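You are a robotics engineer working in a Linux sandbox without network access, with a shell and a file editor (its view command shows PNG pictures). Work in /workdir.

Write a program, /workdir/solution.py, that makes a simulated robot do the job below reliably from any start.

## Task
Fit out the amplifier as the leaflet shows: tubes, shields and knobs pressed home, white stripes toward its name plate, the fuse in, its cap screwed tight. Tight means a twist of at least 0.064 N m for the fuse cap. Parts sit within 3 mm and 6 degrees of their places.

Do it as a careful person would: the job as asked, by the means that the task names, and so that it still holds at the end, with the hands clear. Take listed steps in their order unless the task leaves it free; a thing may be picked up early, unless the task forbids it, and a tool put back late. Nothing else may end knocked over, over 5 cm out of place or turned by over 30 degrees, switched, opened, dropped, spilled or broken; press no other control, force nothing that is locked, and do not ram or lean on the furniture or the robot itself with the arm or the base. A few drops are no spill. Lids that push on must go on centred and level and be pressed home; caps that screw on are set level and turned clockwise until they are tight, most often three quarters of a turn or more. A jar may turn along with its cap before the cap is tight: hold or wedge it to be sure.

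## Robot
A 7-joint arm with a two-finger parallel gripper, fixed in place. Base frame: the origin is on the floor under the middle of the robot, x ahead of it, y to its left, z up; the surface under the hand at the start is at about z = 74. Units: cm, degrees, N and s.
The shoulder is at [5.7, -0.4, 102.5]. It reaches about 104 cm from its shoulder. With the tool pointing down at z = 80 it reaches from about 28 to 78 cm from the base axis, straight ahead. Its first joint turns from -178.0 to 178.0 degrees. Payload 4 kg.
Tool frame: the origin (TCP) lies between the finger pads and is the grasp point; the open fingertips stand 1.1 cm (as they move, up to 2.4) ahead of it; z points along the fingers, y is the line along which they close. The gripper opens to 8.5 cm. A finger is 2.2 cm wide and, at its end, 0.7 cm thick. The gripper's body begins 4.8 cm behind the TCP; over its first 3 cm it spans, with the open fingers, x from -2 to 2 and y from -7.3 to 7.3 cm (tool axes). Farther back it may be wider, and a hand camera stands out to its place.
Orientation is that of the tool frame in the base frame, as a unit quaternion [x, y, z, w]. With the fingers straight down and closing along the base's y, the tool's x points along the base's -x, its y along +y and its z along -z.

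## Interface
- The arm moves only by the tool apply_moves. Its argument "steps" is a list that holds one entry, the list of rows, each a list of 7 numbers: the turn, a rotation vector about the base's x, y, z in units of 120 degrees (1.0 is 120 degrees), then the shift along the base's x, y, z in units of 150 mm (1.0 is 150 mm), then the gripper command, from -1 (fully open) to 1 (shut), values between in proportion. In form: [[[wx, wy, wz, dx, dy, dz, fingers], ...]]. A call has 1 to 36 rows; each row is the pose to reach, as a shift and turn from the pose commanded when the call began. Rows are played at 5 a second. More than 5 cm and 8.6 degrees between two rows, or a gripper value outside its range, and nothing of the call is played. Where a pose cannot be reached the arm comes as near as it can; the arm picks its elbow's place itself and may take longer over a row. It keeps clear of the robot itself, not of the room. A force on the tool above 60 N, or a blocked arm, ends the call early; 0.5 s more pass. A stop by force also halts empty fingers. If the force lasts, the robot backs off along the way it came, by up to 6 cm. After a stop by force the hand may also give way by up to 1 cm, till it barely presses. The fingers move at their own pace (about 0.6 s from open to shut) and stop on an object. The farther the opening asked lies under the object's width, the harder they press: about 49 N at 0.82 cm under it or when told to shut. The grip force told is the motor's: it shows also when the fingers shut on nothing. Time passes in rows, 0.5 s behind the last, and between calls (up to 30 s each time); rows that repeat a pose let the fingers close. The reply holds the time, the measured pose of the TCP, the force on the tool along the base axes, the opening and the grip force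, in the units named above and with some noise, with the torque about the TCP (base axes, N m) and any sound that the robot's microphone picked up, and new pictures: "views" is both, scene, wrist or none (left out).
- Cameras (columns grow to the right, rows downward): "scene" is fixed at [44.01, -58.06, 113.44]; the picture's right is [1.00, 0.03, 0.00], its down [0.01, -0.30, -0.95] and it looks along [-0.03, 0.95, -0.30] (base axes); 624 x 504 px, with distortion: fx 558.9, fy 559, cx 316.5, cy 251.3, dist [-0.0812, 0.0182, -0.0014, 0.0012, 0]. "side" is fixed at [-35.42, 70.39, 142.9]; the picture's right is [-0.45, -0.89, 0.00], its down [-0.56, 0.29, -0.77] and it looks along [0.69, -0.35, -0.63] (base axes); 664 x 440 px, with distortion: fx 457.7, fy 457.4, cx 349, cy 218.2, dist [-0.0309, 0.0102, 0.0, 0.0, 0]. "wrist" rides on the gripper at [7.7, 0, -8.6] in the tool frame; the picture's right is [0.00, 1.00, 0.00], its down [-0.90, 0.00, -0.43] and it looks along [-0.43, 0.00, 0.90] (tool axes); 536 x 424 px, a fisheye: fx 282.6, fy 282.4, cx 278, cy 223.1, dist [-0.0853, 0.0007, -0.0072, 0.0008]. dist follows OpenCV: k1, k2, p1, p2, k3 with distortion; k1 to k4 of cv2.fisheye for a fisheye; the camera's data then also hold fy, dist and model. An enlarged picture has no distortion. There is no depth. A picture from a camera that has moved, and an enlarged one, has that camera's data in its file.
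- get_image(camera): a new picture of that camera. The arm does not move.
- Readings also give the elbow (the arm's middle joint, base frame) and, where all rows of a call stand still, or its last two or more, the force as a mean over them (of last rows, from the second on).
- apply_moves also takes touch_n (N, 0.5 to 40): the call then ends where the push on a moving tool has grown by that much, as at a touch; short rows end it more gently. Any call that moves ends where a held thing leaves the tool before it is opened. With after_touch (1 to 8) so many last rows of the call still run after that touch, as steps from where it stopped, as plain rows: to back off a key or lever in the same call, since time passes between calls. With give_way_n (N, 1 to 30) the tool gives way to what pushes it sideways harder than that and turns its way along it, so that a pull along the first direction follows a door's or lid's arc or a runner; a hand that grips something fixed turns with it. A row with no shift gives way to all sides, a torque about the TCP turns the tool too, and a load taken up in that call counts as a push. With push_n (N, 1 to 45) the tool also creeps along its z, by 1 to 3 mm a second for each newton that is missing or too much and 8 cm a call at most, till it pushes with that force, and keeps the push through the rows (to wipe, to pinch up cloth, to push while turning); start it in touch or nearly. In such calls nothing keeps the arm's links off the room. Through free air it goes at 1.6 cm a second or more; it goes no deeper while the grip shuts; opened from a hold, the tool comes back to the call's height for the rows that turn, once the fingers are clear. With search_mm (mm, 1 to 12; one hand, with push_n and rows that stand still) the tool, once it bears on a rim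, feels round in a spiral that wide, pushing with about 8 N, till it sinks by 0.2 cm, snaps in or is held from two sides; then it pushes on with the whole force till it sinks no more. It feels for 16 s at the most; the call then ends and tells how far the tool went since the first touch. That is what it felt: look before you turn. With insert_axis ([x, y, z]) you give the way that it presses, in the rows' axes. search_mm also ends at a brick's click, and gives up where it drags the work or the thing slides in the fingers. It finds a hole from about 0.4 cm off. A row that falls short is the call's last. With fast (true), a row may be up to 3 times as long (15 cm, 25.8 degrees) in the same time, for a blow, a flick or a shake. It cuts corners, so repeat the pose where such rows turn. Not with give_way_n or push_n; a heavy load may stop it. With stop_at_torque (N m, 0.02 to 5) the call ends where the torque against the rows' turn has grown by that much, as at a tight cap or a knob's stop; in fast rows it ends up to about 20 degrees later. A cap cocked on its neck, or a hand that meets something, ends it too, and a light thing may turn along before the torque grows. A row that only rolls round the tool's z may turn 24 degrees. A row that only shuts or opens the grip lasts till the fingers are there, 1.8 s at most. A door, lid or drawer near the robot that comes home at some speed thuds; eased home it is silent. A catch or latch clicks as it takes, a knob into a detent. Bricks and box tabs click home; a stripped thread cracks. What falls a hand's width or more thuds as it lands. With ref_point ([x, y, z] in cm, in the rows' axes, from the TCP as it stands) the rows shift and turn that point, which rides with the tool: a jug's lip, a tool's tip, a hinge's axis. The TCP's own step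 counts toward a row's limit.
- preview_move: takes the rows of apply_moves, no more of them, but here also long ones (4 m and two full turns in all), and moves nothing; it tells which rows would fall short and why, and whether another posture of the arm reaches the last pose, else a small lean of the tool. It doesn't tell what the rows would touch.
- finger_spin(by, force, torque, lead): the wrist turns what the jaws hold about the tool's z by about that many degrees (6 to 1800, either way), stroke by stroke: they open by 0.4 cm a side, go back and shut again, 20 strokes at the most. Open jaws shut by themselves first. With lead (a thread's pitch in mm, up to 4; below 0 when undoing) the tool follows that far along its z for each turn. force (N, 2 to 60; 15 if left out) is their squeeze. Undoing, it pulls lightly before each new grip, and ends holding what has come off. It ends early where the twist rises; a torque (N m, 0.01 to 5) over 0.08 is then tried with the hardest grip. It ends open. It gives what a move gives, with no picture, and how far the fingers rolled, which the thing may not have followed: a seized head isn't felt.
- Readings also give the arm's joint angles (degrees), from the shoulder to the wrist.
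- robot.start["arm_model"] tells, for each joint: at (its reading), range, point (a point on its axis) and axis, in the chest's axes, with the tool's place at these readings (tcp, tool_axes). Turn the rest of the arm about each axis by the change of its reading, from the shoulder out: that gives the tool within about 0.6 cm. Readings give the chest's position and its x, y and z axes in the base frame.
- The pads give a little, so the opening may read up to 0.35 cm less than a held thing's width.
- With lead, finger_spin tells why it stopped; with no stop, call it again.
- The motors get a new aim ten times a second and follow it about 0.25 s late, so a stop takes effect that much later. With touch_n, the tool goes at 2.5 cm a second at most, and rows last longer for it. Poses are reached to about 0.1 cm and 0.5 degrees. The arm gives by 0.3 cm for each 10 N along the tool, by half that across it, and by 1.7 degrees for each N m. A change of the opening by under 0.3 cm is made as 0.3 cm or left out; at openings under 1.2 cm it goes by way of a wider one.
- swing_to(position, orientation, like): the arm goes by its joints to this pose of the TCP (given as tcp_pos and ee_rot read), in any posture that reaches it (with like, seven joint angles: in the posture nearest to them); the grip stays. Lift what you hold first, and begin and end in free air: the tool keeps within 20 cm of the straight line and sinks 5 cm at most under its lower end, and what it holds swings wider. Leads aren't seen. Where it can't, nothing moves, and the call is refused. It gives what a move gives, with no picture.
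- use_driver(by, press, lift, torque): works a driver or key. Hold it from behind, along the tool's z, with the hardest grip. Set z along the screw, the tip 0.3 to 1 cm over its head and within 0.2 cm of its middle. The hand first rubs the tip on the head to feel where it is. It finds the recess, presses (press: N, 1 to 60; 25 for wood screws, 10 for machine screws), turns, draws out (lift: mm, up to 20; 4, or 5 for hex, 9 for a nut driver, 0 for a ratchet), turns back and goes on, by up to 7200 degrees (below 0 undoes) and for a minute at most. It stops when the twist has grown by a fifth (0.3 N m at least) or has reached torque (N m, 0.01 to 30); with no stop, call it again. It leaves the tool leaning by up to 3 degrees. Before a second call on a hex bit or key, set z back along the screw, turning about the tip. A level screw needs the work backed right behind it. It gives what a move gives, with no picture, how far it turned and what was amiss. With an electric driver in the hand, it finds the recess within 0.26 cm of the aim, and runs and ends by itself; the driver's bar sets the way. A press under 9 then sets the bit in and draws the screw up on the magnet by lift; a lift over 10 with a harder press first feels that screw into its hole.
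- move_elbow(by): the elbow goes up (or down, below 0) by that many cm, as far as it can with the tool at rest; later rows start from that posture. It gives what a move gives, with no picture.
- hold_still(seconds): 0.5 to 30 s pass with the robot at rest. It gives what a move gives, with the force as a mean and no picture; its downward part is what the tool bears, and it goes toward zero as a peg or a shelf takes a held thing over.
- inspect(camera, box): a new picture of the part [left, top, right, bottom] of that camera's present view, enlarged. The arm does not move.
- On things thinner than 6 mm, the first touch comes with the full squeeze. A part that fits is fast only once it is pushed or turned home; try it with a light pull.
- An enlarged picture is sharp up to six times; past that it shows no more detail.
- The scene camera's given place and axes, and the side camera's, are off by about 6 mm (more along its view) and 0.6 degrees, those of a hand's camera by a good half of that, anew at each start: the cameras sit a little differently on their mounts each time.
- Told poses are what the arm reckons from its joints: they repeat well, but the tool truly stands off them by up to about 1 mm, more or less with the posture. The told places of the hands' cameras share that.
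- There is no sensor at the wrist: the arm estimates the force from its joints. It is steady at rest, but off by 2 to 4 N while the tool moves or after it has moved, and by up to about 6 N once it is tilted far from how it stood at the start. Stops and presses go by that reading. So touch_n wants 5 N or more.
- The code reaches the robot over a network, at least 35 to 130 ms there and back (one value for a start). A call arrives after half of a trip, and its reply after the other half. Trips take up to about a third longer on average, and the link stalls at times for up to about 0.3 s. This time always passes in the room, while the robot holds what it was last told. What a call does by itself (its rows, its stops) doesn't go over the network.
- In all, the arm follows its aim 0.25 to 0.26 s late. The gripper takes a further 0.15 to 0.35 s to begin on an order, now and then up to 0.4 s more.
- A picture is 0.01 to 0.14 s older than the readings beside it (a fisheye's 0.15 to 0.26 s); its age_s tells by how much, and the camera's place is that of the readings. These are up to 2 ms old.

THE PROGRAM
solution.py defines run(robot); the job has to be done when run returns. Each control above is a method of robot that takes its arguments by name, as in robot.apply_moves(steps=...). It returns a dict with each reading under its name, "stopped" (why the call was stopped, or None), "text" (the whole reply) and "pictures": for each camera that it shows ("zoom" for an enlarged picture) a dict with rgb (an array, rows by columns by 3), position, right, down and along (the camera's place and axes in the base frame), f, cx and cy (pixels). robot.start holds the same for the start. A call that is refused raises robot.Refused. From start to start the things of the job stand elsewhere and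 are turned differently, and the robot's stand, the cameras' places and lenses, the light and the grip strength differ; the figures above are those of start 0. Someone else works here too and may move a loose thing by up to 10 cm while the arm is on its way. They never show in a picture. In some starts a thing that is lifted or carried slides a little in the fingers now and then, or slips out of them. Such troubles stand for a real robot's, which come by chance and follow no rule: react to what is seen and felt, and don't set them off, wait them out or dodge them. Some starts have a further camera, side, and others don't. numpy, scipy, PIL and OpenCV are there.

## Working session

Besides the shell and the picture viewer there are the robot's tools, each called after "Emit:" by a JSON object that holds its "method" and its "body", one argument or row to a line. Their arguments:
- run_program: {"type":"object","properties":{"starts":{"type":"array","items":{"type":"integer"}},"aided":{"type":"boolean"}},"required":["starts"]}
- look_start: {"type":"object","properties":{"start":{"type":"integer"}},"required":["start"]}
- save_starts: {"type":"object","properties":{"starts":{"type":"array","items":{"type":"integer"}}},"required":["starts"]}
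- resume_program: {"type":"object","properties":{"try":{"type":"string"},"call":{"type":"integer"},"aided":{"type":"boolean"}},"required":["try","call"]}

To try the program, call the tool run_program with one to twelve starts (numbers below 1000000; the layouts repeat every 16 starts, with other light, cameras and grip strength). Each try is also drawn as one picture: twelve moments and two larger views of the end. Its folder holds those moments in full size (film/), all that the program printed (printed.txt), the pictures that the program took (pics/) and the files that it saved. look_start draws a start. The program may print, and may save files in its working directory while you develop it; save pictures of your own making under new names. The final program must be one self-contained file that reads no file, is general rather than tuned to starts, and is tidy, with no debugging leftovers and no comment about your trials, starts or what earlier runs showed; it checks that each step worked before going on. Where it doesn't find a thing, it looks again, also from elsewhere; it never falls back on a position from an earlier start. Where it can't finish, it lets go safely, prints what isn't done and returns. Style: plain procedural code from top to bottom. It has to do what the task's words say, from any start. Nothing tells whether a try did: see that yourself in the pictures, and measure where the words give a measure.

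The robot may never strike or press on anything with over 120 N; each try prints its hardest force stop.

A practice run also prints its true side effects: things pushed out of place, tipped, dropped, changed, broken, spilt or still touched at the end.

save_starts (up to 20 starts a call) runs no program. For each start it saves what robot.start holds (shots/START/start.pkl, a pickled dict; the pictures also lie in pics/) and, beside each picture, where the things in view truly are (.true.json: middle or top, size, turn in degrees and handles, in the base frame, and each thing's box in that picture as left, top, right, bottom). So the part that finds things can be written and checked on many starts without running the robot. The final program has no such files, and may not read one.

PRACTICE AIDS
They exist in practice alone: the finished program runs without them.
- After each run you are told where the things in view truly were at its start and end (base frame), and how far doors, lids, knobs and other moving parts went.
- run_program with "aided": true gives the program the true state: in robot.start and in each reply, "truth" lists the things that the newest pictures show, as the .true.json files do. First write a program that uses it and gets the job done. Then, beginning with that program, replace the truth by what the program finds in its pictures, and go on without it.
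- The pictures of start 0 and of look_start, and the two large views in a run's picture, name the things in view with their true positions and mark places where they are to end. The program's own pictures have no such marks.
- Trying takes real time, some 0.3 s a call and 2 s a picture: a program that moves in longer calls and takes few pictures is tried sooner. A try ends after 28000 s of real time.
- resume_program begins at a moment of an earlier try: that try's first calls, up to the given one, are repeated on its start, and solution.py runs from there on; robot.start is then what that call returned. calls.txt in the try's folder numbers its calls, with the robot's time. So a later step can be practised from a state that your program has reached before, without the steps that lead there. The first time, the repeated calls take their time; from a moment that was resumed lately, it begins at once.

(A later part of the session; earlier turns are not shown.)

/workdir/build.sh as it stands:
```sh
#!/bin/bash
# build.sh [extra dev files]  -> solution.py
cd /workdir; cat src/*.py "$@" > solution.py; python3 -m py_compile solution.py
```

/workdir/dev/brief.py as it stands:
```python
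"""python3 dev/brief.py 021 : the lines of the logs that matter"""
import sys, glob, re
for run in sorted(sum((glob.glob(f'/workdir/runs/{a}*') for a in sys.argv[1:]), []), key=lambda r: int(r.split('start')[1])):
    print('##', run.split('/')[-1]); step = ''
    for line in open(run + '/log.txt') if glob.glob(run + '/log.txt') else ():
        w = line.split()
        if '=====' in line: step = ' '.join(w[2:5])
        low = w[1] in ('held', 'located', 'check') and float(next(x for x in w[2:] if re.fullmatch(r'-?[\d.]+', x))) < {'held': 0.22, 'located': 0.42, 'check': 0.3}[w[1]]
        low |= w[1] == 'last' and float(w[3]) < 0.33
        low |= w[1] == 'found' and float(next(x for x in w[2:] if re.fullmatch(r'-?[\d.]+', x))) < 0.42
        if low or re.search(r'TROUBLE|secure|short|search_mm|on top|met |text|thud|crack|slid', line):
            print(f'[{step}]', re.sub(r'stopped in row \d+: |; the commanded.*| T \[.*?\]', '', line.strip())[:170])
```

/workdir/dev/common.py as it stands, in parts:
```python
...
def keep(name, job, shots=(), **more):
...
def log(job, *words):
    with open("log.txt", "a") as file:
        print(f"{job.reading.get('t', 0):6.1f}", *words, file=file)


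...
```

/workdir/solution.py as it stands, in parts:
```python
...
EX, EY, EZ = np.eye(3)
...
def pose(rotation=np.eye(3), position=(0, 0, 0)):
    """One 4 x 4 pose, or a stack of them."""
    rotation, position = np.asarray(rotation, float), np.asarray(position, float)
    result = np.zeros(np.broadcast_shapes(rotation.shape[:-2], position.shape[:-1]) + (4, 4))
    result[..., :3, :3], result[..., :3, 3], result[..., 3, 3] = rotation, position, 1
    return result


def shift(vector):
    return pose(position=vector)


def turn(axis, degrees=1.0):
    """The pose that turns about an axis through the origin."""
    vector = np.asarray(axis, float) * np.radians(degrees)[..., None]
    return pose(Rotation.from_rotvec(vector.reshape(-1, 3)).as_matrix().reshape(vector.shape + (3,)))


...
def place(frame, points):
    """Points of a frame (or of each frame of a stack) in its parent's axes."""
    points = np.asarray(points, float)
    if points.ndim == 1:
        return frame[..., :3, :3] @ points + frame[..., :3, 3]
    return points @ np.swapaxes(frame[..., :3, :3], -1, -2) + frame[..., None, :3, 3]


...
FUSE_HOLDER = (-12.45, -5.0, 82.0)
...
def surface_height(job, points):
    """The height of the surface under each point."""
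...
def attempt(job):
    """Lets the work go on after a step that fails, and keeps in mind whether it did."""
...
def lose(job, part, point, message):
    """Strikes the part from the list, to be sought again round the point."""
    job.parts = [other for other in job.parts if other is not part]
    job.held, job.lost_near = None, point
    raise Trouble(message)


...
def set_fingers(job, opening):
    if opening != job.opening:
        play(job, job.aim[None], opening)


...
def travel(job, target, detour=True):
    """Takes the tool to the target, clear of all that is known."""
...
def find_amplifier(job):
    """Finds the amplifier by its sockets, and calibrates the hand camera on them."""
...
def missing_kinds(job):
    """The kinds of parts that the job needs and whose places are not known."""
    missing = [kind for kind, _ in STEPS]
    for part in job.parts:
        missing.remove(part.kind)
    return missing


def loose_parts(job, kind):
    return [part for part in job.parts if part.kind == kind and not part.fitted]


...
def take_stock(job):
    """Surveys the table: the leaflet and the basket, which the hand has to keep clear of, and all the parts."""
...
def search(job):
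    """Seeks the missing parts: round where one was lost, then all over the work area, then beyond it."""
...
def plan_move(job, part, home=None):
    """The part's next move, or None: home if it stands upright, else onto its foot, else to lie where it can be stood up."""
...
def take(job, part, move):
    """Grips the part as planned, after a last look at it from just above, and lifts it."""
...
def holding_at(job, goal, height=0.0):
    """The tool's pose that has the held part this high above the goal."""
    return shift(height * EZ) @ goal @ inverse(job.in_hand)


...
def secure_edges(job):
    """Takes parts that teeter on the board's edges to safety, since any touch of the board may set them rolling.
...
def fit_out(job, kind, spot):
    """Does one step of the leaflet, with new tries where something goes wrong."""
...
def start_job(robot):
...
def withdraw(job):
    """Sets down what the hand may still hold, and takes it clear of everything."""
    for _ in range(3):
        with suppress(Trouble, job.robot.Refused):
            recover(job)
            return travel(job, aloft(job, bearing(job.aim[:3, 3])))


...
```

Emit:
{"method": "run_program", "body": {
  "starts": [115,122,123,124,126,127,120,116,119,104],
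  "aided": true
}}

```text
start 115: the program ran to its end; ended at 1581 s after 838 calls; force stops 0; side effects: none; picture: runs/028_start115/film.png
truly, at the start (base frame, cm): glass fuse middle [47.0, 15.2, 76.8], turned -45.0 degrees; rectifier tube middle [4.5, 75.1, 75.6], turned -114.0 degrees; black power tube middle [6.5, 48.5, 76.8], turned -120.0 degrees; black power tube middle [13.1, 70.4, 80.6], turned -45.0 degrees; small glass tube middle [7.4, 54.8, 78.7], turned -45.0 degrees; tube shield middle [26.0, 28.6, 76.6], turned 30.0 degrees; small glass tube middle [12.7, 60.1, 78.7], turned -45.0 degrees; tube shield middle [44.4, 10.4, 76.6], turned 136.0 degrees; small glass tube middle [18.0, 65.4, 78.7], turned -45.0 degrees; tube shield middle [54.5, 34.7, 76.6], turned 40.0 degrees; control knob middle [37.5, 15.6, 76.1], turned -65.0 degrees; control knob middle [59.9, 37.6, 74.9], turned -120.0 degrees; fuse cap middle [30.5, 23.2, 76.3], turned -37.0 degrees
truly, at the end (base frame, cm): rectifier tube middle [30.3, 50.4, 84.5], turned -45.0 degrees; black power tube middle [37.6, 43.0, 85.4], turned -43.0 degrees; black power tube middle [33.9, 46.7, 85.4], turned -46.0 degrees; small glass tube middle [28.8, 41.6, 83.2], turned 0.0 degrees; tube shield middle [24.9, 45.4, 83.4], turned 52.0 degrees; small glass tube middle [24.9, 45.4, 83.2], turned -135.0 degrees; tube shield middle [32.7, 37.7, 83.4], turned -165.0 degrees; small glass tube middle [32.7, 37.7, 83.2], turned 0.0 degrees; tube shield middle [28.8, 41.6, 83.4], turned 168.0 degrees; control knob middle [29.9, 32.8, 81.4], turned -45.0 degrees; control knob middle [34.5, 28.2, 81.4], turned -45.0 degrees; fuse cap middle [17.7, 48.1, 82.3], turned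 -165.0 degrees; amplifier chassis middle [30.1, 42.8, 81.2], turned -45.0 degrees; amplifier board middle [30.1, 42.8, 75.3], turned -45.0 degrees
The amplifier is fitted out.

start 122: the program ran to its end; ended at 1659 s after 855 calls; force stops 0; side effects: none; picture: runs/028_start122/film.png
truly, at the start (base frame, cm): glass fuse middle [57.6, 11.7, 76.8], turned -45.0 degrees; rectifier tube middle [17.1, 71.4, 75.6], turned -4.0 degrees; black power tube middle [18.3, 45.5, 76.8], turned 137.0 degrees; black power tube middle [23.7, 66.8, 80.6], turned -45.0 degrees; small glass tube middle [18.0, 51.3, 78.7], turned -45.0 degrees; tube shield middle [63.2, 6.4, 76.0], turned -157.0 degrees; small glass tube middle [23.3, 56.6, 78.7], turned -45.0 degrees; tube shield middle [66.5, 15.4, 76.6], turned 95.0 degrees; small glass tube middle [28.6, 61.9, 78.7], turned -45.0 degrees; tube shield middle [50.9, 54.0, 75.4], turned -95.0 degrees; control knob middle [60.2, 13.4, 76.1], turned -138.0 degrees; control knob middle [58.7, 39.3, 76.1], turned -50.0 degrees; fuse cap middle [47.4, 15.9, 76.4], turned 131.0 degrees; amplifier chassis middle [40.6, 39.3, 81.2], turned -45.0 degrees; amplifier board middle [40.6, 39.3, 75.3], turned -45.0 degrees
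truly, at the end (base frame, cm): glass fuse middle [28.3, 44.6, 81.8], turned -60.0 degrees; rectifier tube middle [40.9, 46.9, 84.5], turned -46.0 degrees; black power tube middle [48.2, 39.5, 85.4], turned -45.0 degrees; black power tube middle [44.6, 43.2, 85.4], turned -44.0 degrees; small glass tube middle [39.4, 38.0, 83.2], turned -180.0 degrees; tube shield middle [43.3, 34.1, 83.4], turned 102.0 degrees; small glass tube middle [35.5, 41.9, 83.2], turned -135.0 degrees; tube shield middle [39.4, 38.0, 83.4], turned -15.0 degrees; small glass tube middle [43.3, 34.1, 83.2], turned -180.0 degrees; tube shield middle [35.5, 41.9, 83.4], turned -163.0 degrees; control knob middle [45.1, 24.7, 81.4], turned -45.0 degrees; control knob middle [40.5, 29.2, 81.4], turned -45.0 degrees; fuse cap middle [28.3, 44.6, 82.3], turned 167.0 degrees; amplifier chassis middle [40.7, 39.3, 81.2], turned -45.0 degrees; amplifier board middle [40.7, 39.3, 75.3], turned -45.0 degrees
The amplifier is fitted out.

start 123: the program ran to its end; ended at 1466 s after 767 calls; force stops 0; side effects: none; picture: runs/028_start123/film.png
truly, at the start (base frame, cm): glass fuse middle [39.0, -27.5, 76.8], turned -90.0 degrees; rectifier tube middle [46.7, 43.8, 75.6], turned -74.0 degrees; black power tube middle [33.0, 30.8, 76.8], turned 0.0 degrees; black power tube middle [54.0, 35.5, 80.6], turned -90.0 degrees; small glass tube middle [39.0, 28.5, 78.7], turned -90.0 degrees; tube shield middle [32.7, -12.7, 76.6], turned 146.0 degrees; small glass tube middle [46.5, 28.5, 78.7], turned -90.0 degrees; tube shield middle [48.0, -22.1, 76.6], turned -62.0 degrees; small glass tube middle [54.0, 28.5, 78.7], turned -90.0 degrees; tube shield middle [55.7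, -17.0, 76.6], turned 153.0 degrees; control knob middle [38.0, -31.4, 76.1], turned -100.0 degrees; control knob middle [65.5, -20.5, 74.9], turned -73.0 degrees; fuse cap middle [48.9, -31.7, 76.3], turned -81.0 degrees; amplifier chassis middle [46.5, 4.0, 81.2], turned -90.0 degrees; amplifier board middle [46.5, 4.0, 75.3], turned -90.0 degrees; amplifier leaflet middle [75.2, 6.9, 87.3], turned -82.0 degrees
truly, at the end (base frame, cm): rectifier tube middle [52.0, 9.2, 84.5], turned -89.0 degrees; black power tube middle [52.0, -1.2, 85.4], turned -90.0 degrees; black power tube middle [52.0, 4.0, 85.4], turned -90.0 degrees; small glass tube middle [44.7, 4.0, 83.2], turned -45.0 degrees; tube shield middle [44.7, 9.5, 83.4], turned -15.0 degrees; small glass tube middle [44.7, 9.5, 83.2], turned -180.0 degrees; tube shield middle [44.7, -1.5, 83.4], turned -34.0 degrees; small glass tube middle [44.7, -1.5, 83.2], turned 135.0 degrees; tube shield middle [44.7, 4.0, 83.4], turned 123.0 degrees; control knob middle [39.3, -9.5, 81.4], turned -90.0 degrees; control knob middle [39.3, -3.0, 81.4], turned -90.0 degrees; fuse cap middle [41.5, 16.5, 82.3], turned 0.0 degrees; amplifier chassis middle [46.5, 4.0, 81.2], turned -90.0 degrees; amplifier board middle [46.5, 4.0, 75.3], turned -90.0 degrees
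Setback: the rectifier does not show under the hand.
Setback: the rectifier is not where it was.
The amplifier is fitted out.

start 124: the program ran to its end; ended at 1432 s after 773 calls; force stops 0; side effects: none; picture: runs/028_start124/film.png
truly, at the start (base frame, cm): glass fuse middle [39.0, -22.5, 76.8], turned -90.0 degrees; rectifier tube middle [49.6, 48.4, 75.6], turned 60.0 degrees; black power tube middle [33.1, 36.9, 76.8], turned 11.0 degrees; black power tube middle [54.0, 40.5, 80.6], turned -90.0 degrees; small glass tube middle [39.0, 33.5, 78.7], turned -90.0 degrees; tube shield middle [33.4, -16.7, 76.6], turned 177.0 degrees; small glass tube middle [46.5, 33.5, 78.7], turned -90.0 degrees; tube shield middle [44.4, -23.4, 76.6], turned -19.0 degrees; small glass tube middle [54.0, 33.5, 78.7], turned -90.0 degrees; tube shield middle [64.1, -16.4, 75.4], turned 2.0 degrees; control knob middle [41.0, -16.6, 76.1], turned 175.0 degrees; control knob middle [62.6, 5.4, 74.9], turned -101.0 degrees; fuse cap middle [33.5, -25.6, 76.3], turned -29.0 degrees; amplifier chassis middle [46.5, 9.0, 81.2], turned -90.0 degrees; amplifier board middle [46.5, 9.0, 75.3], turned -90.0 degrees; amplifier leaflet middle [79.5, 15.4, 87.3], turned -91.0 degrees
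truly, at the end (base frame, cm): rectifier tube middle [52.0, 14.2, 84.5], turned -89.0 degrees; black power tube middle [52.0, 3.8, 85.4], turned -91.0 degrees; black power tube middle [52.0, 9.0, 85.4], turned -91.0 degrees; small glass tube middle [44.7, 9.0, 83.2], turned -45.0 degrees; tube shield middle [44.7, 14.5, 83.4], turned 60.0 degrees; small glass tube middle [44.7, 14.5, 83.2], turned -180.0 degrees; tube shield middle [44.7, 9.0, 83.4], turned 147.0 degrees; small glass tube middle [44.7, 3.5, 83.2], turned -45.0 degrees; tube shield middle [44.7, 3.5, 83.4], turned 134.0 degrees; control knob middle [39.3, -4.5, 81.4], turned -90.0 degrees; control knob middle [39.3, 2.0, 81.4], turned -90.0 degrees; fuse cap middle [41.5, 21.5, 82.3], turned 153.0 degrees; amplifier chassis middle [46.5, 9.0, 81.2], turned -90.0 degrees; amplifier board middle [46.5, 9.0, 75.3], turned -90.0 degrees
The amplifier is fitted out.

start 126: the program ran to its end; ended at 1517 s after 788 calls; force stops 0; side effects: none; picture: runs/028_start126/film.png
truly, at the start (base frame, cm): glass fuse middle [54.1, 15.2, 76.8], turned -45.0 degrees; rectifier tube middle [11.6, 80.5, 75.6], turned 157.0 degrees; black power tube middle [-4.8, 65.9, 75.6], turned -28.0 degrees; black power tube middle [20.1, 70.4, 80.6], turned -45.0 degrees; small glass tube middle [14.5, 54.8, 78.7], turned -45.0 degrees; tube shield middle [52.9, 10.3, 76.6], turned 25.0 degrees; small glass tube middle [19.8, 60.1, 78.7], turned -45.0 degrees; tube shield middle [56.7, 25.8, 76.6], turned 57.0 degrees; small glass tube middle [25.1, 65.4, 78.7], turned -45.0 degrees; tube shield middle [65.3, 33.2, 76.6], turned 22.0 degrees; control knob middle [36.3, 24.7, 76.1],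 turned -142.0 degrees; control knob middle [59.2, 40.3, 76.1], turned -30.0 degrees; fuse cap middle [48.0, 25.2, 76.3], turned -84.0 degrees; amplifier chassis middle [37.1, 42.8, 81.2], turned -45.0 degrees
truly, at the end (base frame, cm): rectifier tube middle [37.3, 50.4, 84.5], turned -43.0 degrees; black power tube middle [44.7, 43.0, 85.4], turned -46.0 degrees; black power tube middle [41.0, 46.7, 85.4], turned -46.0 degrees; small glass tube middle [35.9, 41.5, 83.2], turned 0.0 degrees; tube shield middle [35.9, 41.5, 83.4], turned -138.0 degrees; small glass tube middle [32.0, 45.4, 83.2], turned -120.0 degrees; tube shield middle [32.0, 45.4, 83.4], turned 56.0 degrees; small glass tube middle [39.8, 37.7, 83.2], turned -180.0 degrees; tube shield middle [39.8, 37.7, 83.4], turned -78.0 degrees; control knob middle [37.0, 32.8, 81.4], turned -45.0 degrees; control knob middle [41.6, 28.2, 81.4], turned -45.0 degrees; fuse cap middle [24.8, 48.1, 82.3], turned 39.0 degrees; amplifier chassis middle [37.1, 42.8, 81.2], turned -45.0 degrees; amplifier board middle [37.1, 42.8, 75.3], turned -45.0 degrees
Setback: the shield is not where it was.
The amplifier is fitted out.

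start 127: the program ran to its end; ended at 1591 s after 866 calls; force stops 0; side effects: none; picture: runs/028_start127/film.png
truly, at the start (base frame, cm): glass fuse middle [47.0, 15.2, 76.8], turned -45.0 degrees; rectifier tube middle [7.1, 77.6, 75.6], turned 111.0 degrees; black power tube middle [-5.6, 57.1, 76.5], turned 158.0 degrees; black power tube middle [13.1, 70.4, 80.6], turned -45.0 degrees; small glass tube middle [7.4, 54.8, 78.7], turned -45.0 degrees; tube shield middle [32.9, 21.0, 76.6], turned 101.0 degrees; small glass tube middle [12.7, 60.1, 78.7], turned -45.0 degrees; tube shield middle [36.9, 14.7, 76.4], turned -87.0 degrees; small glass tube middle [18.0, 65.4, 78.7], turned -45.0 degrees; tube shield middle [54.4, 32.9, 76.6], turned -143.0 degrees; control knob middle [42.8, 19.0, 76.1], turned -61.0 degrees; control knob middle [62.6, 36.0, 74.9], turned -121.0 degrees; fuse cap middle [48.8, 7.9, 75.5], turned -35.0 degrees; amplifier chassis middle [30.0, 42.8, 81.2], turned -45.0 degrees; amplifier board middle [30.0, 42.8, 75.3], turned -45.0 degrees
truly, at the end (base frame, cm): rectifier tube middle [30.3, 50.4, 84.5], turned -45.0 degrees; black power tube middle [37.6, 43.1, 85.4], turned -45.0 degrees; black power tube middle [34.0, 46.7, 85.4], turned -45.0 degrees; small glass tube middle [28.8, 41.6, 83.2], turned 0.0 degrees; tube shield middle [24.9, 45.5, 83.4], turned 75.0 degrees; small glass tube middle [24.9, 45.5, 83.2], turned -135.0 degrees; tube shield middle [28.8, 41.6, 83.4], turned 168.0 degrees; small glass tube middle [32.7, 37.7, 83.2], turned 0.0 degrees; tube shield middle [32.7, 37.7, 83.4], turned -138.0 degrees; control knob middle [29.9, 32.8, 81.4], turned -45.0 degrees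; control knob middle [34.5, 28.2, 81.4], turned -45.0 degrees; fuse cap middle [17.7, 48.1, 82.3], turned 43.0 degrees; amplifier chassis middle [30.1, 42.8, 81.2], turned -45.0 degrees; amplifier board middle [30.1, 42.8, 75.3], turned -45.0 degrees
The amplifier is fitted out.

start 120: the program ran to its end; ended at 1475 s after 784 calls; force stops 0; side effects: none; picture: runs/028_start120/film.png
truly, at the start (base frame, cm): glass fuse middle [47.0, 15.2, 76.8], turned -45.0 degrees; rectifier tube middle [5.3, 74.4, 75.6], turned 14.0 degrees; black power tube middle [-0.4, 53.8, 76.8], turned 37.0 degrees; black power tube middle [13.1, 70.4, 80.6], turned -45.0 degrees; small glass tube middle [7.4, 54.8, 78.7], turned -45.0 degrees; tube shield middle [33.9, 19.8, 76.6], turned -29.0 degrees; small glass tube middle [12.7, 60.1, 78.7], turned -45.0 degrees; tube shield middle [38.6, 17.8, 76.6], turned -137.0 degrees; small glass tube middle [18.0, 65.4, 78.7], turned -45.0 degrees; tube shield middle [41.0, 59.9, 75.4], turned 107.0 degrees; control knob middle [47.3, 10.4, 76.1], turned 60.0 degrees; control knob middle [58.2, 31.6, 76.1], turned -19.0 degrees; fuse cap middle [39.6, 8.2, 75.1], turned -140.0 degrees; amplifier chassis middle [30.0, 42.8, 81.2], turned -45.0 degrees; amplifier board middle [30.0, 42.8, 75.3], turned -45.0 degrees
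truly, at the end (base frame, cm): rectifier tube middle [30.3, 50.4, 84.5], turned -46.0 degrees; black power tube middle [37.6, 43.0, 85.4], turned -45.0 degrees; black power tube middle [33.9, 46.7, 85.4], turned -46.0 degrees; small glass tube middle [28.8, 41.5, 83.2], turned 0.0 degrees; tube shield middle [28.8, 41.5, 83.4], turned -165.0 degrees; small glass tube middle [24.9, 45.4, 83.2], turned -120.0 degrees; tube shield middle [24.9, 45.4, 83.4], turned 132.0 degrees; small glass tube middle [32.7, 37.7, 83.2], turned 0.0 degrees; tube shield middle [32.7, 37.7, 83.4], turned 165.0 degrees; control knob middle [29.9, 32.8, 81.4], turned -45.0 degrees; control knob middle [34.5, 28.2, 81.4], turned -46.0 degrees; fuse cap middle [17.7, 48.1, 82.3], turned 37.0 degrees; amplifier chassis middle [30.1, 42.8, 81.2], turned -45.0 degrees; amplifier board middle [30.1, 42.8, 75.3], turned -45.0 degrees
The amplifier is fitted out.

start 116: the program ran to its end; ended at 1787 s after 933 calls; force stops 0; side effects: none; picture: runs/028_start116/film.png
truly, at the start (base frame, cm): glass fuse middle [47.0, 15.2, 76.8], turned -45.0 degrees; rectifier tube middle [4.4, 76.5, 75.6], turned 121.0 degrees; black power tube middle [-9.5, 69.2, 75.6], turned 138.0 degrees; black power tube middle [13.1, 70.4, 80.6], turned -45.0 degrees; small glass tube middle [7.4, 54.8, 78.7], turned -45.0 degrees; tube shield middle [45.7, 22.7, 76.6], turned -44.0 degrees; small glass tube middle [12.7, 60.1, 78.7], turned -45.0 degrees; tube shield middle [36.8, 16.6, 76.6], turned 14.0 degrees; small glass tube middle [18.0, 65.4, 78.7], turned -45.0 degrees; tube shield middle [42.4, 58.0, 75.4], turned -108.0 degrees; control knob middle [28.8, 20.9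, 75.1], turned 112.0 degrees; control knob middle [47.4, 47.5, 74.9], turned -157.0 degrees; fuse cap middle [53.4, 23.1, 76.3], turned 9.0 degrees; amplifier chassis middle [30.0, 42.8, 81.2], turned -45.0 degrees; amplifier board middle [30.0, 42.8, 75.3], turned -45.0 degrees
truly, at the end (base frame, cm): rectifier tube middle [30.3, 50.4, 84.5], turned -45.0 degrees; black power tube middle [37.6, 43.0, 85.4], turned -46.0 degrees; black power tube middle [33.9, 46.7, 85.4], turned -44.0 degrees; small glass tube middle [28.8, 41.5, 83.2], turned 0.0 degrees; tube shield middle [32.7, 37.7, 83.4], turned -169.0 degrees; small glass tube middle [24.9, 45.4, 83.2], turned -120.0 degrees; tube shield middle [24.9, 45.4, 83.4], turned 30.0 degrees; small glass tube middle [32.7, 37.7, 83.2], turned 0.0 degrees; tube shield middle [28.8, 41.5, 83.4], turned -27.0 degrees; control knob middle [34.5, 28.2, 81.4], turned -45.0 degrees; control knob middle [29.9, 32.8, 81.4], turned -45.0 degrees; fuse cap middle [17.7, 48.1, 82.3], turned -173.0 degrees; amplifier chassis middle [30.0, 42.8, 81.2], turned -45.0 degrees; amplifier board middle [30.0, 42.8, 75.3], turned -45.0 degrees
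Setback: the power tube does not show under the hand.
Setback: the power tube is not where it was.
The amplifier is fitted out.

start 119: the program ran to its end; ended at 1529 s after 816 calls; force stops 0; side effects: none; picture: runs/028_start119/film.png
truly, at the start (base frame, cm): glass fuse middle [4.6, -57.6, 76.8], turned -135.0 degrees; rectifier tube middle [65.9, -19.3, 75.6], turned -159.0 degrees; black power tube middle [57.9, 4.3, 75.6], turned -123.0 degrees; black power tube middle [59.8, -23.7, 80.6], turned -135.0 degrees; small glass tube middle [44.2, -18.0, 78.7], turned -135.0 degrees; tube shield middle [13.6, -39.7, 76.6], turned -24.0 degrees; small glass tube middle [49.5, -23.3, 78.7], turned -135.0 degrees; tube shield middle [14.4, -54.4, 76.6], turned 102.0 degrees; small glass tube middle [54.8, -28.6, 78.7], turned -135.0 degrees; tube shield middle [33.4, -59.1, 76.6], turned 27.0 degrees; control knob middle [1.4, -53.2, 76.1], turned 38.0 degrees; control knob middle [22.4, -76.3, 74.9], turned -114.0 degrees; fuse cap middle [2.1, -46.1, 75.5], turned 139.0 degrees; amplifier chassis middle [32.2, -40.7, 81.2], turned -135.0 degrees; amplifier board middle [32.2, -40.7, 75.3], turned -135.0 degrees
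truly, at the end (base frame, cm): rectifier tube middle [39.8, -40.9, 84.5], turned -136.0 degrees; black power tube middle [32.4, -48.3, 85.4], turned -135.0 degrees; black power tube middle [36.1, -44.6, 85.4], turned -136.0 degrees; small glass tube middle [34.8, -35.5, 83.2], turned 135.0 degrees; tube shield middle [34.8, -35.5, 83.4], turned 180.0 degrees; small glass tube middle [30.9, -39.4, 83.2], turned 90.0 degrees; tube shield middle [30.9, -39.4, 83.4], turned -102.0 degrees; small glass tube middle [27.0, -43.3, 83.2], turned 90.0 degrees; tube shield middle [27.0, -43.3, 83.4], turned -169.0 degrees; control knob middle [22.2, -40.6, 81.4], turned -135.0 degrees; control knob middle [17.6, -45.2, 81.4], turned -135.0 degrees; fuse cap middle [37.5, -28.3, 82.3], turned -13.0 degrees; amplifier chassis middle [32.2, -40.7, 81.2], turned -135.0 degrees; amplifier board middle [32.2, -40.7, 75.3], turned -135.0 degrees
Setback: the shield is not where it was.
The amplifier is fitted out.

start 104: the program ran to its end; ended at 1591 s after 831 calls; force stops 0; side effects: none; picture: runs/028_start104/film.png
truly, at the start (base frame, cm): glass fuse middle [47.0, 15.2, 76.8], turned -45.0 degrees; rectifier tube middle [5.3, 74.4, 75.6], turned 14.0 degrees; black power tube middle [-0.4, 53.8, 76.8], turned 37.0 degrees; black power tube middle [13.1, 70.4, 80.6], turned -45.0 degrees; small glass tube middle [7.4, 54.8, 78.7], turned -45.0 degrees; tube shield middle [33.9, 19.8, 76.6], turned -29.0 degrees; small glass tube middle [12.7, 60.1, 78.7], turned -45.0 degrees; tube shield middle [38.6, 17.8, 76.6], turned -137.0 degrees; small glass tube middle [18.0, 65.4, 78.7], turned -45.0 degrees; tube shield middle [41.0, 59.9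, 75.4], turned 107.0 degrees; control knob middle [47.3, 10.4, 76.1], turned 60.0 degrees; control knob middle [58.2, 31.6, 76.1], turned -19.0 degrees; fuse cap middle [39.6, 8.2, 75.1], turned -140.0 degrees; amplifier chassis middle [30.0, 42.8, 81.2], turned -45.0 degrees; amplifier board middle [30.0, 42.8, 75.3], turned -45.0 degrees; orange t-shirt middle [80.6, 19.2, 77.6], its own corners (two of the hem, then the upper outer ends) [[86.6, 13.9, 74.5], [80.9, 18.4, 74.5], [84.1, 29.6, 74.5], [79.1, 9.9, 74.5]], the middle of its top edge [76.3, 26.7, 74.9], 20% lying open
truly, at the end (base frame, cm): rectifier tube middle [30.3, 50.4, 84.5], turned -44.0 degrees; black power tube middle [37.6, 43.1, 85.4], turned -44.0 degrees; black power tube middle [33.9, 46.7, 85.4], turned -45.0 degrees; small glass tube middle [28.8, 41.6, 83.2], turned 0.0 degrees; tube shield middle [28.8, 41.6, 83.4], turned -166.0 degrees; small glass tube middle [24.9, 45.4, 83.2], turned -134.0 degrees; tube shield middle [24.9, 45.4, 83.4], turned 88.0 degrees; small glass tube middle [32.7, 37.7, 83.2], turned 0.0 degrees; tube shield middle [32.7, 37.7, 83.4], turned 159.0 degrees; control knob middle [29.9, 32.8, 81.4], turned -45.0 degrees; control knob middle [34.5, 28.2, 81.4], turned -45.0 degrees; fuse cap middle [17.7, 48.1, 82.3], turned 42.0 degrees; amplifier chassis middle [30.1, 42.8, 81.2], turned -45.0 degrees; amplifier board middle [30.1, 42.8, 75.3], turned -45.0 degrees
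The amplifier is fitted out.
```

```bash
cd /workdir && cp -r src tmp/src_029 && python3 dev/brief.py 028
```

```text
## 028_start104
[rectifier (-5.2, 5.5,] 244.4 short 0.28 [-0.4  0.2  0.2] chest axes: [[1.0, 0.0, 0.0], [0.0, 1.0, 0.0001], [0.0, -0.0001, 1.0]]
[rectifier (-5.2, 5.5,] 245.3 short 0.31 [ 0.5 -0.3 -0.4] chest axes: [[1.0, 0.0, 0.0], [0.0, 1.0, 0.0], [0.0, 0.0, 1.0]]
[power tube (5.2,] 559.9 located power tube 0.23 0.12
[shield (5.5, -1.8,] 1103.9 located shield 0.31 0.21
## 028_start115
[shield (-5.5, -1.8,] 853.9 located shield 0.06 0.14
[shield (-5.5, -1.8,] 937.9 on top  F [-0.3, 0.5, 2.1] gap 0.0 stop: the force on the tool changed by as much as was asked
[shield (0.0, -1.8,] 1005.2 held 0.04 foot [ 0.   -0.   -0.06] turn [-0.   0.2  0. ]
[knob (7.0, -7.2,] 1482.6 last look 0.28 [0.01 0.01 0.  ] [0.  0.  1.7]
[knob (13.5, -7.2,] 1543.4 held 0.18 foot [ 0.01 -0.01  0.03] turn [ 0. -0. -0.]
## 028_start116
[secure ['shield']] 246.2 ===== secure ['shield']
[power tube (5.2,] 510.6 last look -0.18 [ 0.09 -0.11 -0.  ] [ 0. -0.  1.]
[power tube (5.2,] 510.6 TROUBLE the power tube does not show under the hand
[power tube (5.2,] 523.6 located power tube -0.18 0.06
[power tube (5.2,] 523.6 TROUBLE the power tube is not where it was
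[shield (0.0, -1.8,] 1033.7 on top  F [-2.0, 0.4, 1.6] gap 0.0 stop: the force on the tool changed by as much as was asked
[knob (13.5, -7.2,] 1620.5 located knob 0.29 0.2
[knob (13.5, -7.2,] 1674.1 located knob 0.37 0.07
## 028_start119
[secure ['shield', 'shield']] 202.7 ===== secure ['shield', 'shield']
[secure ['shield']] 251.3 ===== secure ['shield']
[secure ['shield']] 260.1 located shield -0.11 0.03
[secure ['shield']] 260.1 TROUBLE the shield is not where it was
[shield (-5.5, -1.8,] 775.7 on top  F [0.4, -0.1, 1.5] gap 0.0 stop: the force on the tool changed by as much as was asked
[shield (0.0, -1.8,] 794.3 located shield 0.37 0.1
[shield (5.5, -1.8,] 946.3 located shield 0.38 0.11
[knob (13.5, -7.2,] 1474.9 short 0.27 [0.3 0.3 0.3] chest axes: [[1.0, 0.0, 0.0], [0.0, 1.0, -0.0001], [0.0, 0.0001, 1.0]]
## 028_start120
[power tube (5.2,] 469.6 located power tube 0.25 0.27
[shield (5.5, -1.8,] 998.4 located shield 0.27 0.08
## 028_start122
[] 160.0 short 0.33 [-0.1  0.2 -0.1] chest axes: [[1.0, 0.0, 0.0], [0.0, 1.0, 0.0], [0.0, 0.0, 1.0]]
## 028_start123
[secure ['shield']] 189.4 ===== secure ['shield']
[rectifier (-5.2, 5.5,] 268.6 last look -0.39 [ 0.01 -0.02  0.  ] [ 0.  -0.  -0.2]
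[rectifier (-5.2, 5.5,] 268.6 TROUBLE the rectifier does not show under the hand
[rectifier (-5.2, 5.5,] 281.3 located rectifier -0.37 0.21
[rectifier (-5.2, 5.5,] 281.3 TROUBLE the rectifier is not where it was
[power tube (5.2,] 531.9 located power tube 0.21 0.07
[shield (0.0, -1.8,] 853.1 located shield 0.35 0.17
[shield (5.5, -1.8,] 967.6 located shield 0.33 0.09
[fuse cap (-12.45,] 1139.2 located fuse cap 0.37 0.11
[fuse cap (-12.45,] 1180.4 short 6.68 [-49.6 -80.3 153.1] chest axes: [[1.0, 0.0, 0.0], [0.0, 1.0, 0.0], [0.0, 0.0, 1.0]]
## 028_start124
[power tube (5.2,] 426.5 located power tube 0.19 0.05
[power tube (5.2,] 460.4 held 0.17 foot [-0.01 -0.    0.06] turn [-0.  -0.5  0. ]
[shield (-5.5, -1.8,] 666.8 located shield 0.31 0.2
[shield (5.5, -1.8,] 1008.3 on top  F [1.6, 1.5, -0.6] gap 0.0 stop: the force on the tool changed by as much as was asked
## 028_start126
[shield (0.0, -1.8,] 779.1 located shield 0.1 0.07
[shield (5.5, -1.8,] 897.8 located shield -0.07 0.04
[shield (5.5, -1.8,] 897.8 TROUBLE the shield is not where it was
[fuse cap (-12.45,] 1138.0 located fuse cap 0.39 0.22
[fuse cap (-12.45,] 1182.7 located fuse cap 0.27 0.13
[fuse cap (-12.45,] 1228.5 short 6.6 [-41.7 -35.7  -0.4] chest axes: [[1.0, 0.0, -0.0001], [0.0, 1.0, 0.0], [0.0001, 0.0, 1.0]]
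## 028_start127
[rectifier (-5.2, 5.5,] 270.4 located rectifier 0.25 0.21
[shield (0.0, -1.8,] 958.0 located shield 0.32 0.19
[fuse cap (-12.45,] 1270.8 located fuse cap 0.16 0.16
```

```bash
cd /workdir && f() { awk -v a=$2 -v b=$3 '$1+0>=a && $1+0<=b' runs/028_start$1/log.txt | cut -c1-230; echo; }; f 123 1160 1200; f 126 1205 1240; f 115 985 1040; f 119 240 290;  f 126 890 930; grep -n "118[0-2]\.\|117[5-9]\." runs/028_start123/calls.txt | cut -c1-260
```

```text
1160.6 shut 2.28 40.9 [0.4, 0.2, 1.1] [ 0.02 -0.01  0.  ]
1162.8       truth: off [ 0.04 -0.05 -0.06] tilt 89 89 yaw 90 1.0
1162.8 held 0.61 foot [-0.02 -0.01 -0.04] turn [ 0.  -0.5  0.1]
1172.1       truth: off [ 0.03  0.04 -0.05] tilt 0 1 yaw 58 -108.0
1172.1 held 0.64 foot [-0.01 -0.01  0.  ] turn [ 0. -0.  0.]
1175.6 touch [30.49, 1.5, 75.17] F [-0.3, 0.5, 5.3] T [0.19, -0.21, 0.3] gap 2.28 stop: None []
1178.4 move: pitch 0 cost 2.6 open 1.1 to [-12.5  -5.   80.8] tilt 0
1180.4 short 6.68 [-49.6 -80.3 153.1] chest axes: [[1.0, 0.0, 0.0], [0.0, 1.0, 0.0], [0.0, 0.0, 1.0]]
1195.1 last look 0.61 [ 0.03  0.01 -0.  ] [-0.  0.  0.]
1195.1       truth: off [ 0.06 -0.01 -0.  ] tilt 0 0 yaw 58 -108.0

1206.6 shut 2.29 41.9 [0.8, 1.3, 1.8] [ 0.   -0.03 -0.02]
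1208.9       truth: off [-0.   -0.02  0.01] tilt 90 90 yaw 3 31.0
1208.9 held 0.64 foot [ 0.01 -0.01  0.02] turn [ 0.  -0.  -0.1]
1220.1       truth: off [-0.04  0.02 -0.02] tilt 0 0 yaw 130 -43.0
1220.1 held 0.63 foot [ 0.01 -0.    0.01] turn [ 0.  -0.1 -0. ]
1223.8 touch [25.97, -2.96, 75.17] F [-2.7, -2.8, 4.7] T [-0.09, 0.08, -0.12] gap 2.29 stop: None []
1226.7 move: pitch 0 cost 2.6 open 1.1 to [-12.4  -5.   80.8] tilt 0
1228.5 short 6.6 [-41.7 -35.7  -0.4] chest axes: [[1.0, 0.0, -0.0001], [0.0, 1.0, 0.0], [0.0001, 0.0, 1.0]]
1233.7 last look 0.73 [-0.01 -0.   -0.  ] [-0. -0. -0.]
1233.7       truth: off [-0.07 -0.   -0.  ] tilt 0 0 yaw 130 -43.0
1239.5 shut 2.29 41.9 [-0.5, 0.9, 1.9] [-0.06 -0.05 -0.03]

 988.2 shut 2.8 42.6 [-0.4, 1.2, 1.1] [ 0.02  0.01 -0.06]
 990.3       truth: off [-0.06 -0.02 -0.12] tilt 90 90 yaw 127 40.0
 990.3 held 0.25 foot [ 0.03 -0.02 -0.07] turn [ 0.1  0.5 -0.1]
1005.2       truth: off [-0.08  0.1   0.02] tilt 0 0 yaw 106 -86.0
1005.2 held 0.04 foot [ 0.   -0.   -0.06] turn [-0.   0.2  0. ]
1009.2 touch [25.99, 1.44, 75.16] F [-0.1, 1.2, 1.2] T [-0.16, -0.14, 0.08] gap 2.8 stop: stopped in row 7: the force on the tool changed by as much as was asked; the commanded pose now lies on the row's line, as far along as the 
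1012.0 move: pitch 0 cost 1.9 open 1.1 to [ 0.  -1.8 80.2] tilt 0
1020.8 last look 0.49 [ 0.08 -0.11 -0.  ] [-0.  0. -0.]
1020.8       truth: off [ 0.02 -0.02 -0.  ] tilt 0 0 yaw 106 -86.0
1027.2 shut 2.8 42.1 [-0.4, -0.5, 0.7] [-0.04 -0.01 -0.01]
1029.3       truth: off [ 0.   -0.   -0.06] tilt 0 0 yaw 106 -86.0
1029.3 held 0.52 foot [ 0.   -0.    0.05] turn [-0.2 -0.  -0. ]

 244.4       truth: off [-0.03 -0.03 -0.02] tilt 0 0 yaw -28 151.0
 244.4 held 0.71 foot [-0. -0.  0.] turn [ 0. -0.  0.]
 248.2 touch [24.52, -10.46, 75.26] F [0.1, -2.4, 0.6] T [-0.34, -0.13, 0.49] gap 2.88 stop: stopped in row 7: the force on the tool changed by as much as was asked; the commanded pose now lies on the row's line, as far along as t
 251.3 ===== secure ['shield']
 260.1 located shield -0.11 0.03
 260.1 better 0.25 2.25 103.0
 260.1 TROUBLE the shield is not where it was
 260.1 ===== rectifier (-5.2, 5.5, 81.4)
 277.2 found shield 0.76 foot [10.21, 23.17, 75.41] tilt 90.0 az 5 spin -177.9
 277.2 seen [12.5 22.3 75. ] [('shield', np.float64(0.76)), ('shield', np.float64(0.76)), ('shield', np.float64(0.76)), ('shield', np.float64(0.76)), ('shield', np.float64(0.76)), ('shield', np.float64(0.59))]
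 277.2 listed []
 289.6 located rectifier 0.68 0.07
 289.6 stripe [ 0.15  0.11 11.21]
 289.6 foot [-37.29, 12.5, 75.65] tilt 89.6 az -114 spin -23.8
 289.6       truth: off [ 0.04 -0.06  0.06] tilt 90 90 yaw -159 -159.0
 289.6 move: pitch 45 cost 8.3 open 1.1 to [-31.5  -7.5  75.6] tilt 0

 897.8 located shield -0.07 0.04
 897.8 better 0.28 4.96 75.0
 897.8 TROUBLE the shield is not where it was
 913.6 found shield 0.74 foot [28.86, 18.22, 75.5] tilt 90.4 az -180 spin 0.1
 913.6 seen [24.6 17.  75. ] [('shield', np.float64(0.74)), ('shield', np.float64(0.68)), ('shield', np.float64(0.62)), ('shield', np.float64(0.62)), ('shield', np.float64(0.44))]
 913.6 listed []
 922.6 located shield 0.82 0.07
 922.6 foot [28.9, 18.23, 75.43] tilt 90.3 az -180 spin 0.1
 922.6       truth: off [ 0.   -0.04  0.05] tilt 90 90 yaw -45 -135.0
 922.6 move: pitch 90 cost 6.4 open 1.1 to [40.9 -8.8 75.4] tilt 90

665:665 1175.6 s apply_moves
666:666 1177.2 s apply_moves
667:667 1178.4 s apply_moves
668:668 1180.4 s apply_moves
```

```bash
cd /workdir && cat > dev/dropfuse.py <<'E'


def run(robot):
    job = start_job(robot)
    find_amplifier(job)
    take_stock(job)
    if missing_kinds(job):
        search(job)
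    secure_edges(job)
    spots = [(30.3, -6.3), (24, -4), (10, -4), (-8, -7), (20, -8), (33, -9.2)]
    number = int(__import__("os").getcwd().split("start")[-1]) if "start" in __import__("os").getcwd() else int(robot.start["pictures"]["wrist"]["rgb"].sum())
    x, y = spots[number % 6]
    part = loose_parts(job, "fuse")[0]
    home = job.amp @ shift([*FUSE_HOLDER[:2], part.shape.seat])
    move = plan_move(job, part, home)
    take(job, part, move)
    spot = place(job.amp, [x, y, 0])
    goal = pose((job.aim @ job.in_hand)[:3, :3], spot + surface_height(job, spot[None])[0] * EZ)
    travel(job, holding_at(job, goal, 2.5) @ turn(EY, 4))
    job.held = None
    set_fingers(job, 3)
    log(job, "dropped at", x, y)
    keep("dropped.pkl", job)
    with attempt(job):
        lose(job, part, job.aim[:3, 3], "dropped on purpose")
    try:
        fit_out(job, "fuse", FUSE_HOLDER)
        print("fuse in")
    except Trouble as trouble:
        print(trouble)
    withdraw(job)
E
python3 - <<'E'
import re
s=open('/workdir/dev/dropfuse.py').read()
s=re.sub(r'    number = .*\n','    number = int(robot.start["pictures"]["wrist"]["rgb"].astype(int).sum())\n',s)
open('/workdir/dev/dropfuse.py','w').write(s)
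E
./build.sh dev/common.py dev/dropfuse.py && tail -32 solution.py | head -12
```

```text
def run(robot):
    job = start_job(robot)
    find_amplifier(job)
    take_stock(job)
    if missing_kinds(job):
        search(job)
    secure_edges(job)
    spots = [(30.3, -6.3), (24, -4), (10, -4), (-8, -7), (20, -8), (33, -9.2)]
    number = int(robot.start["pictures"]["wrist"]["rgb"].astype(int).sum())
```

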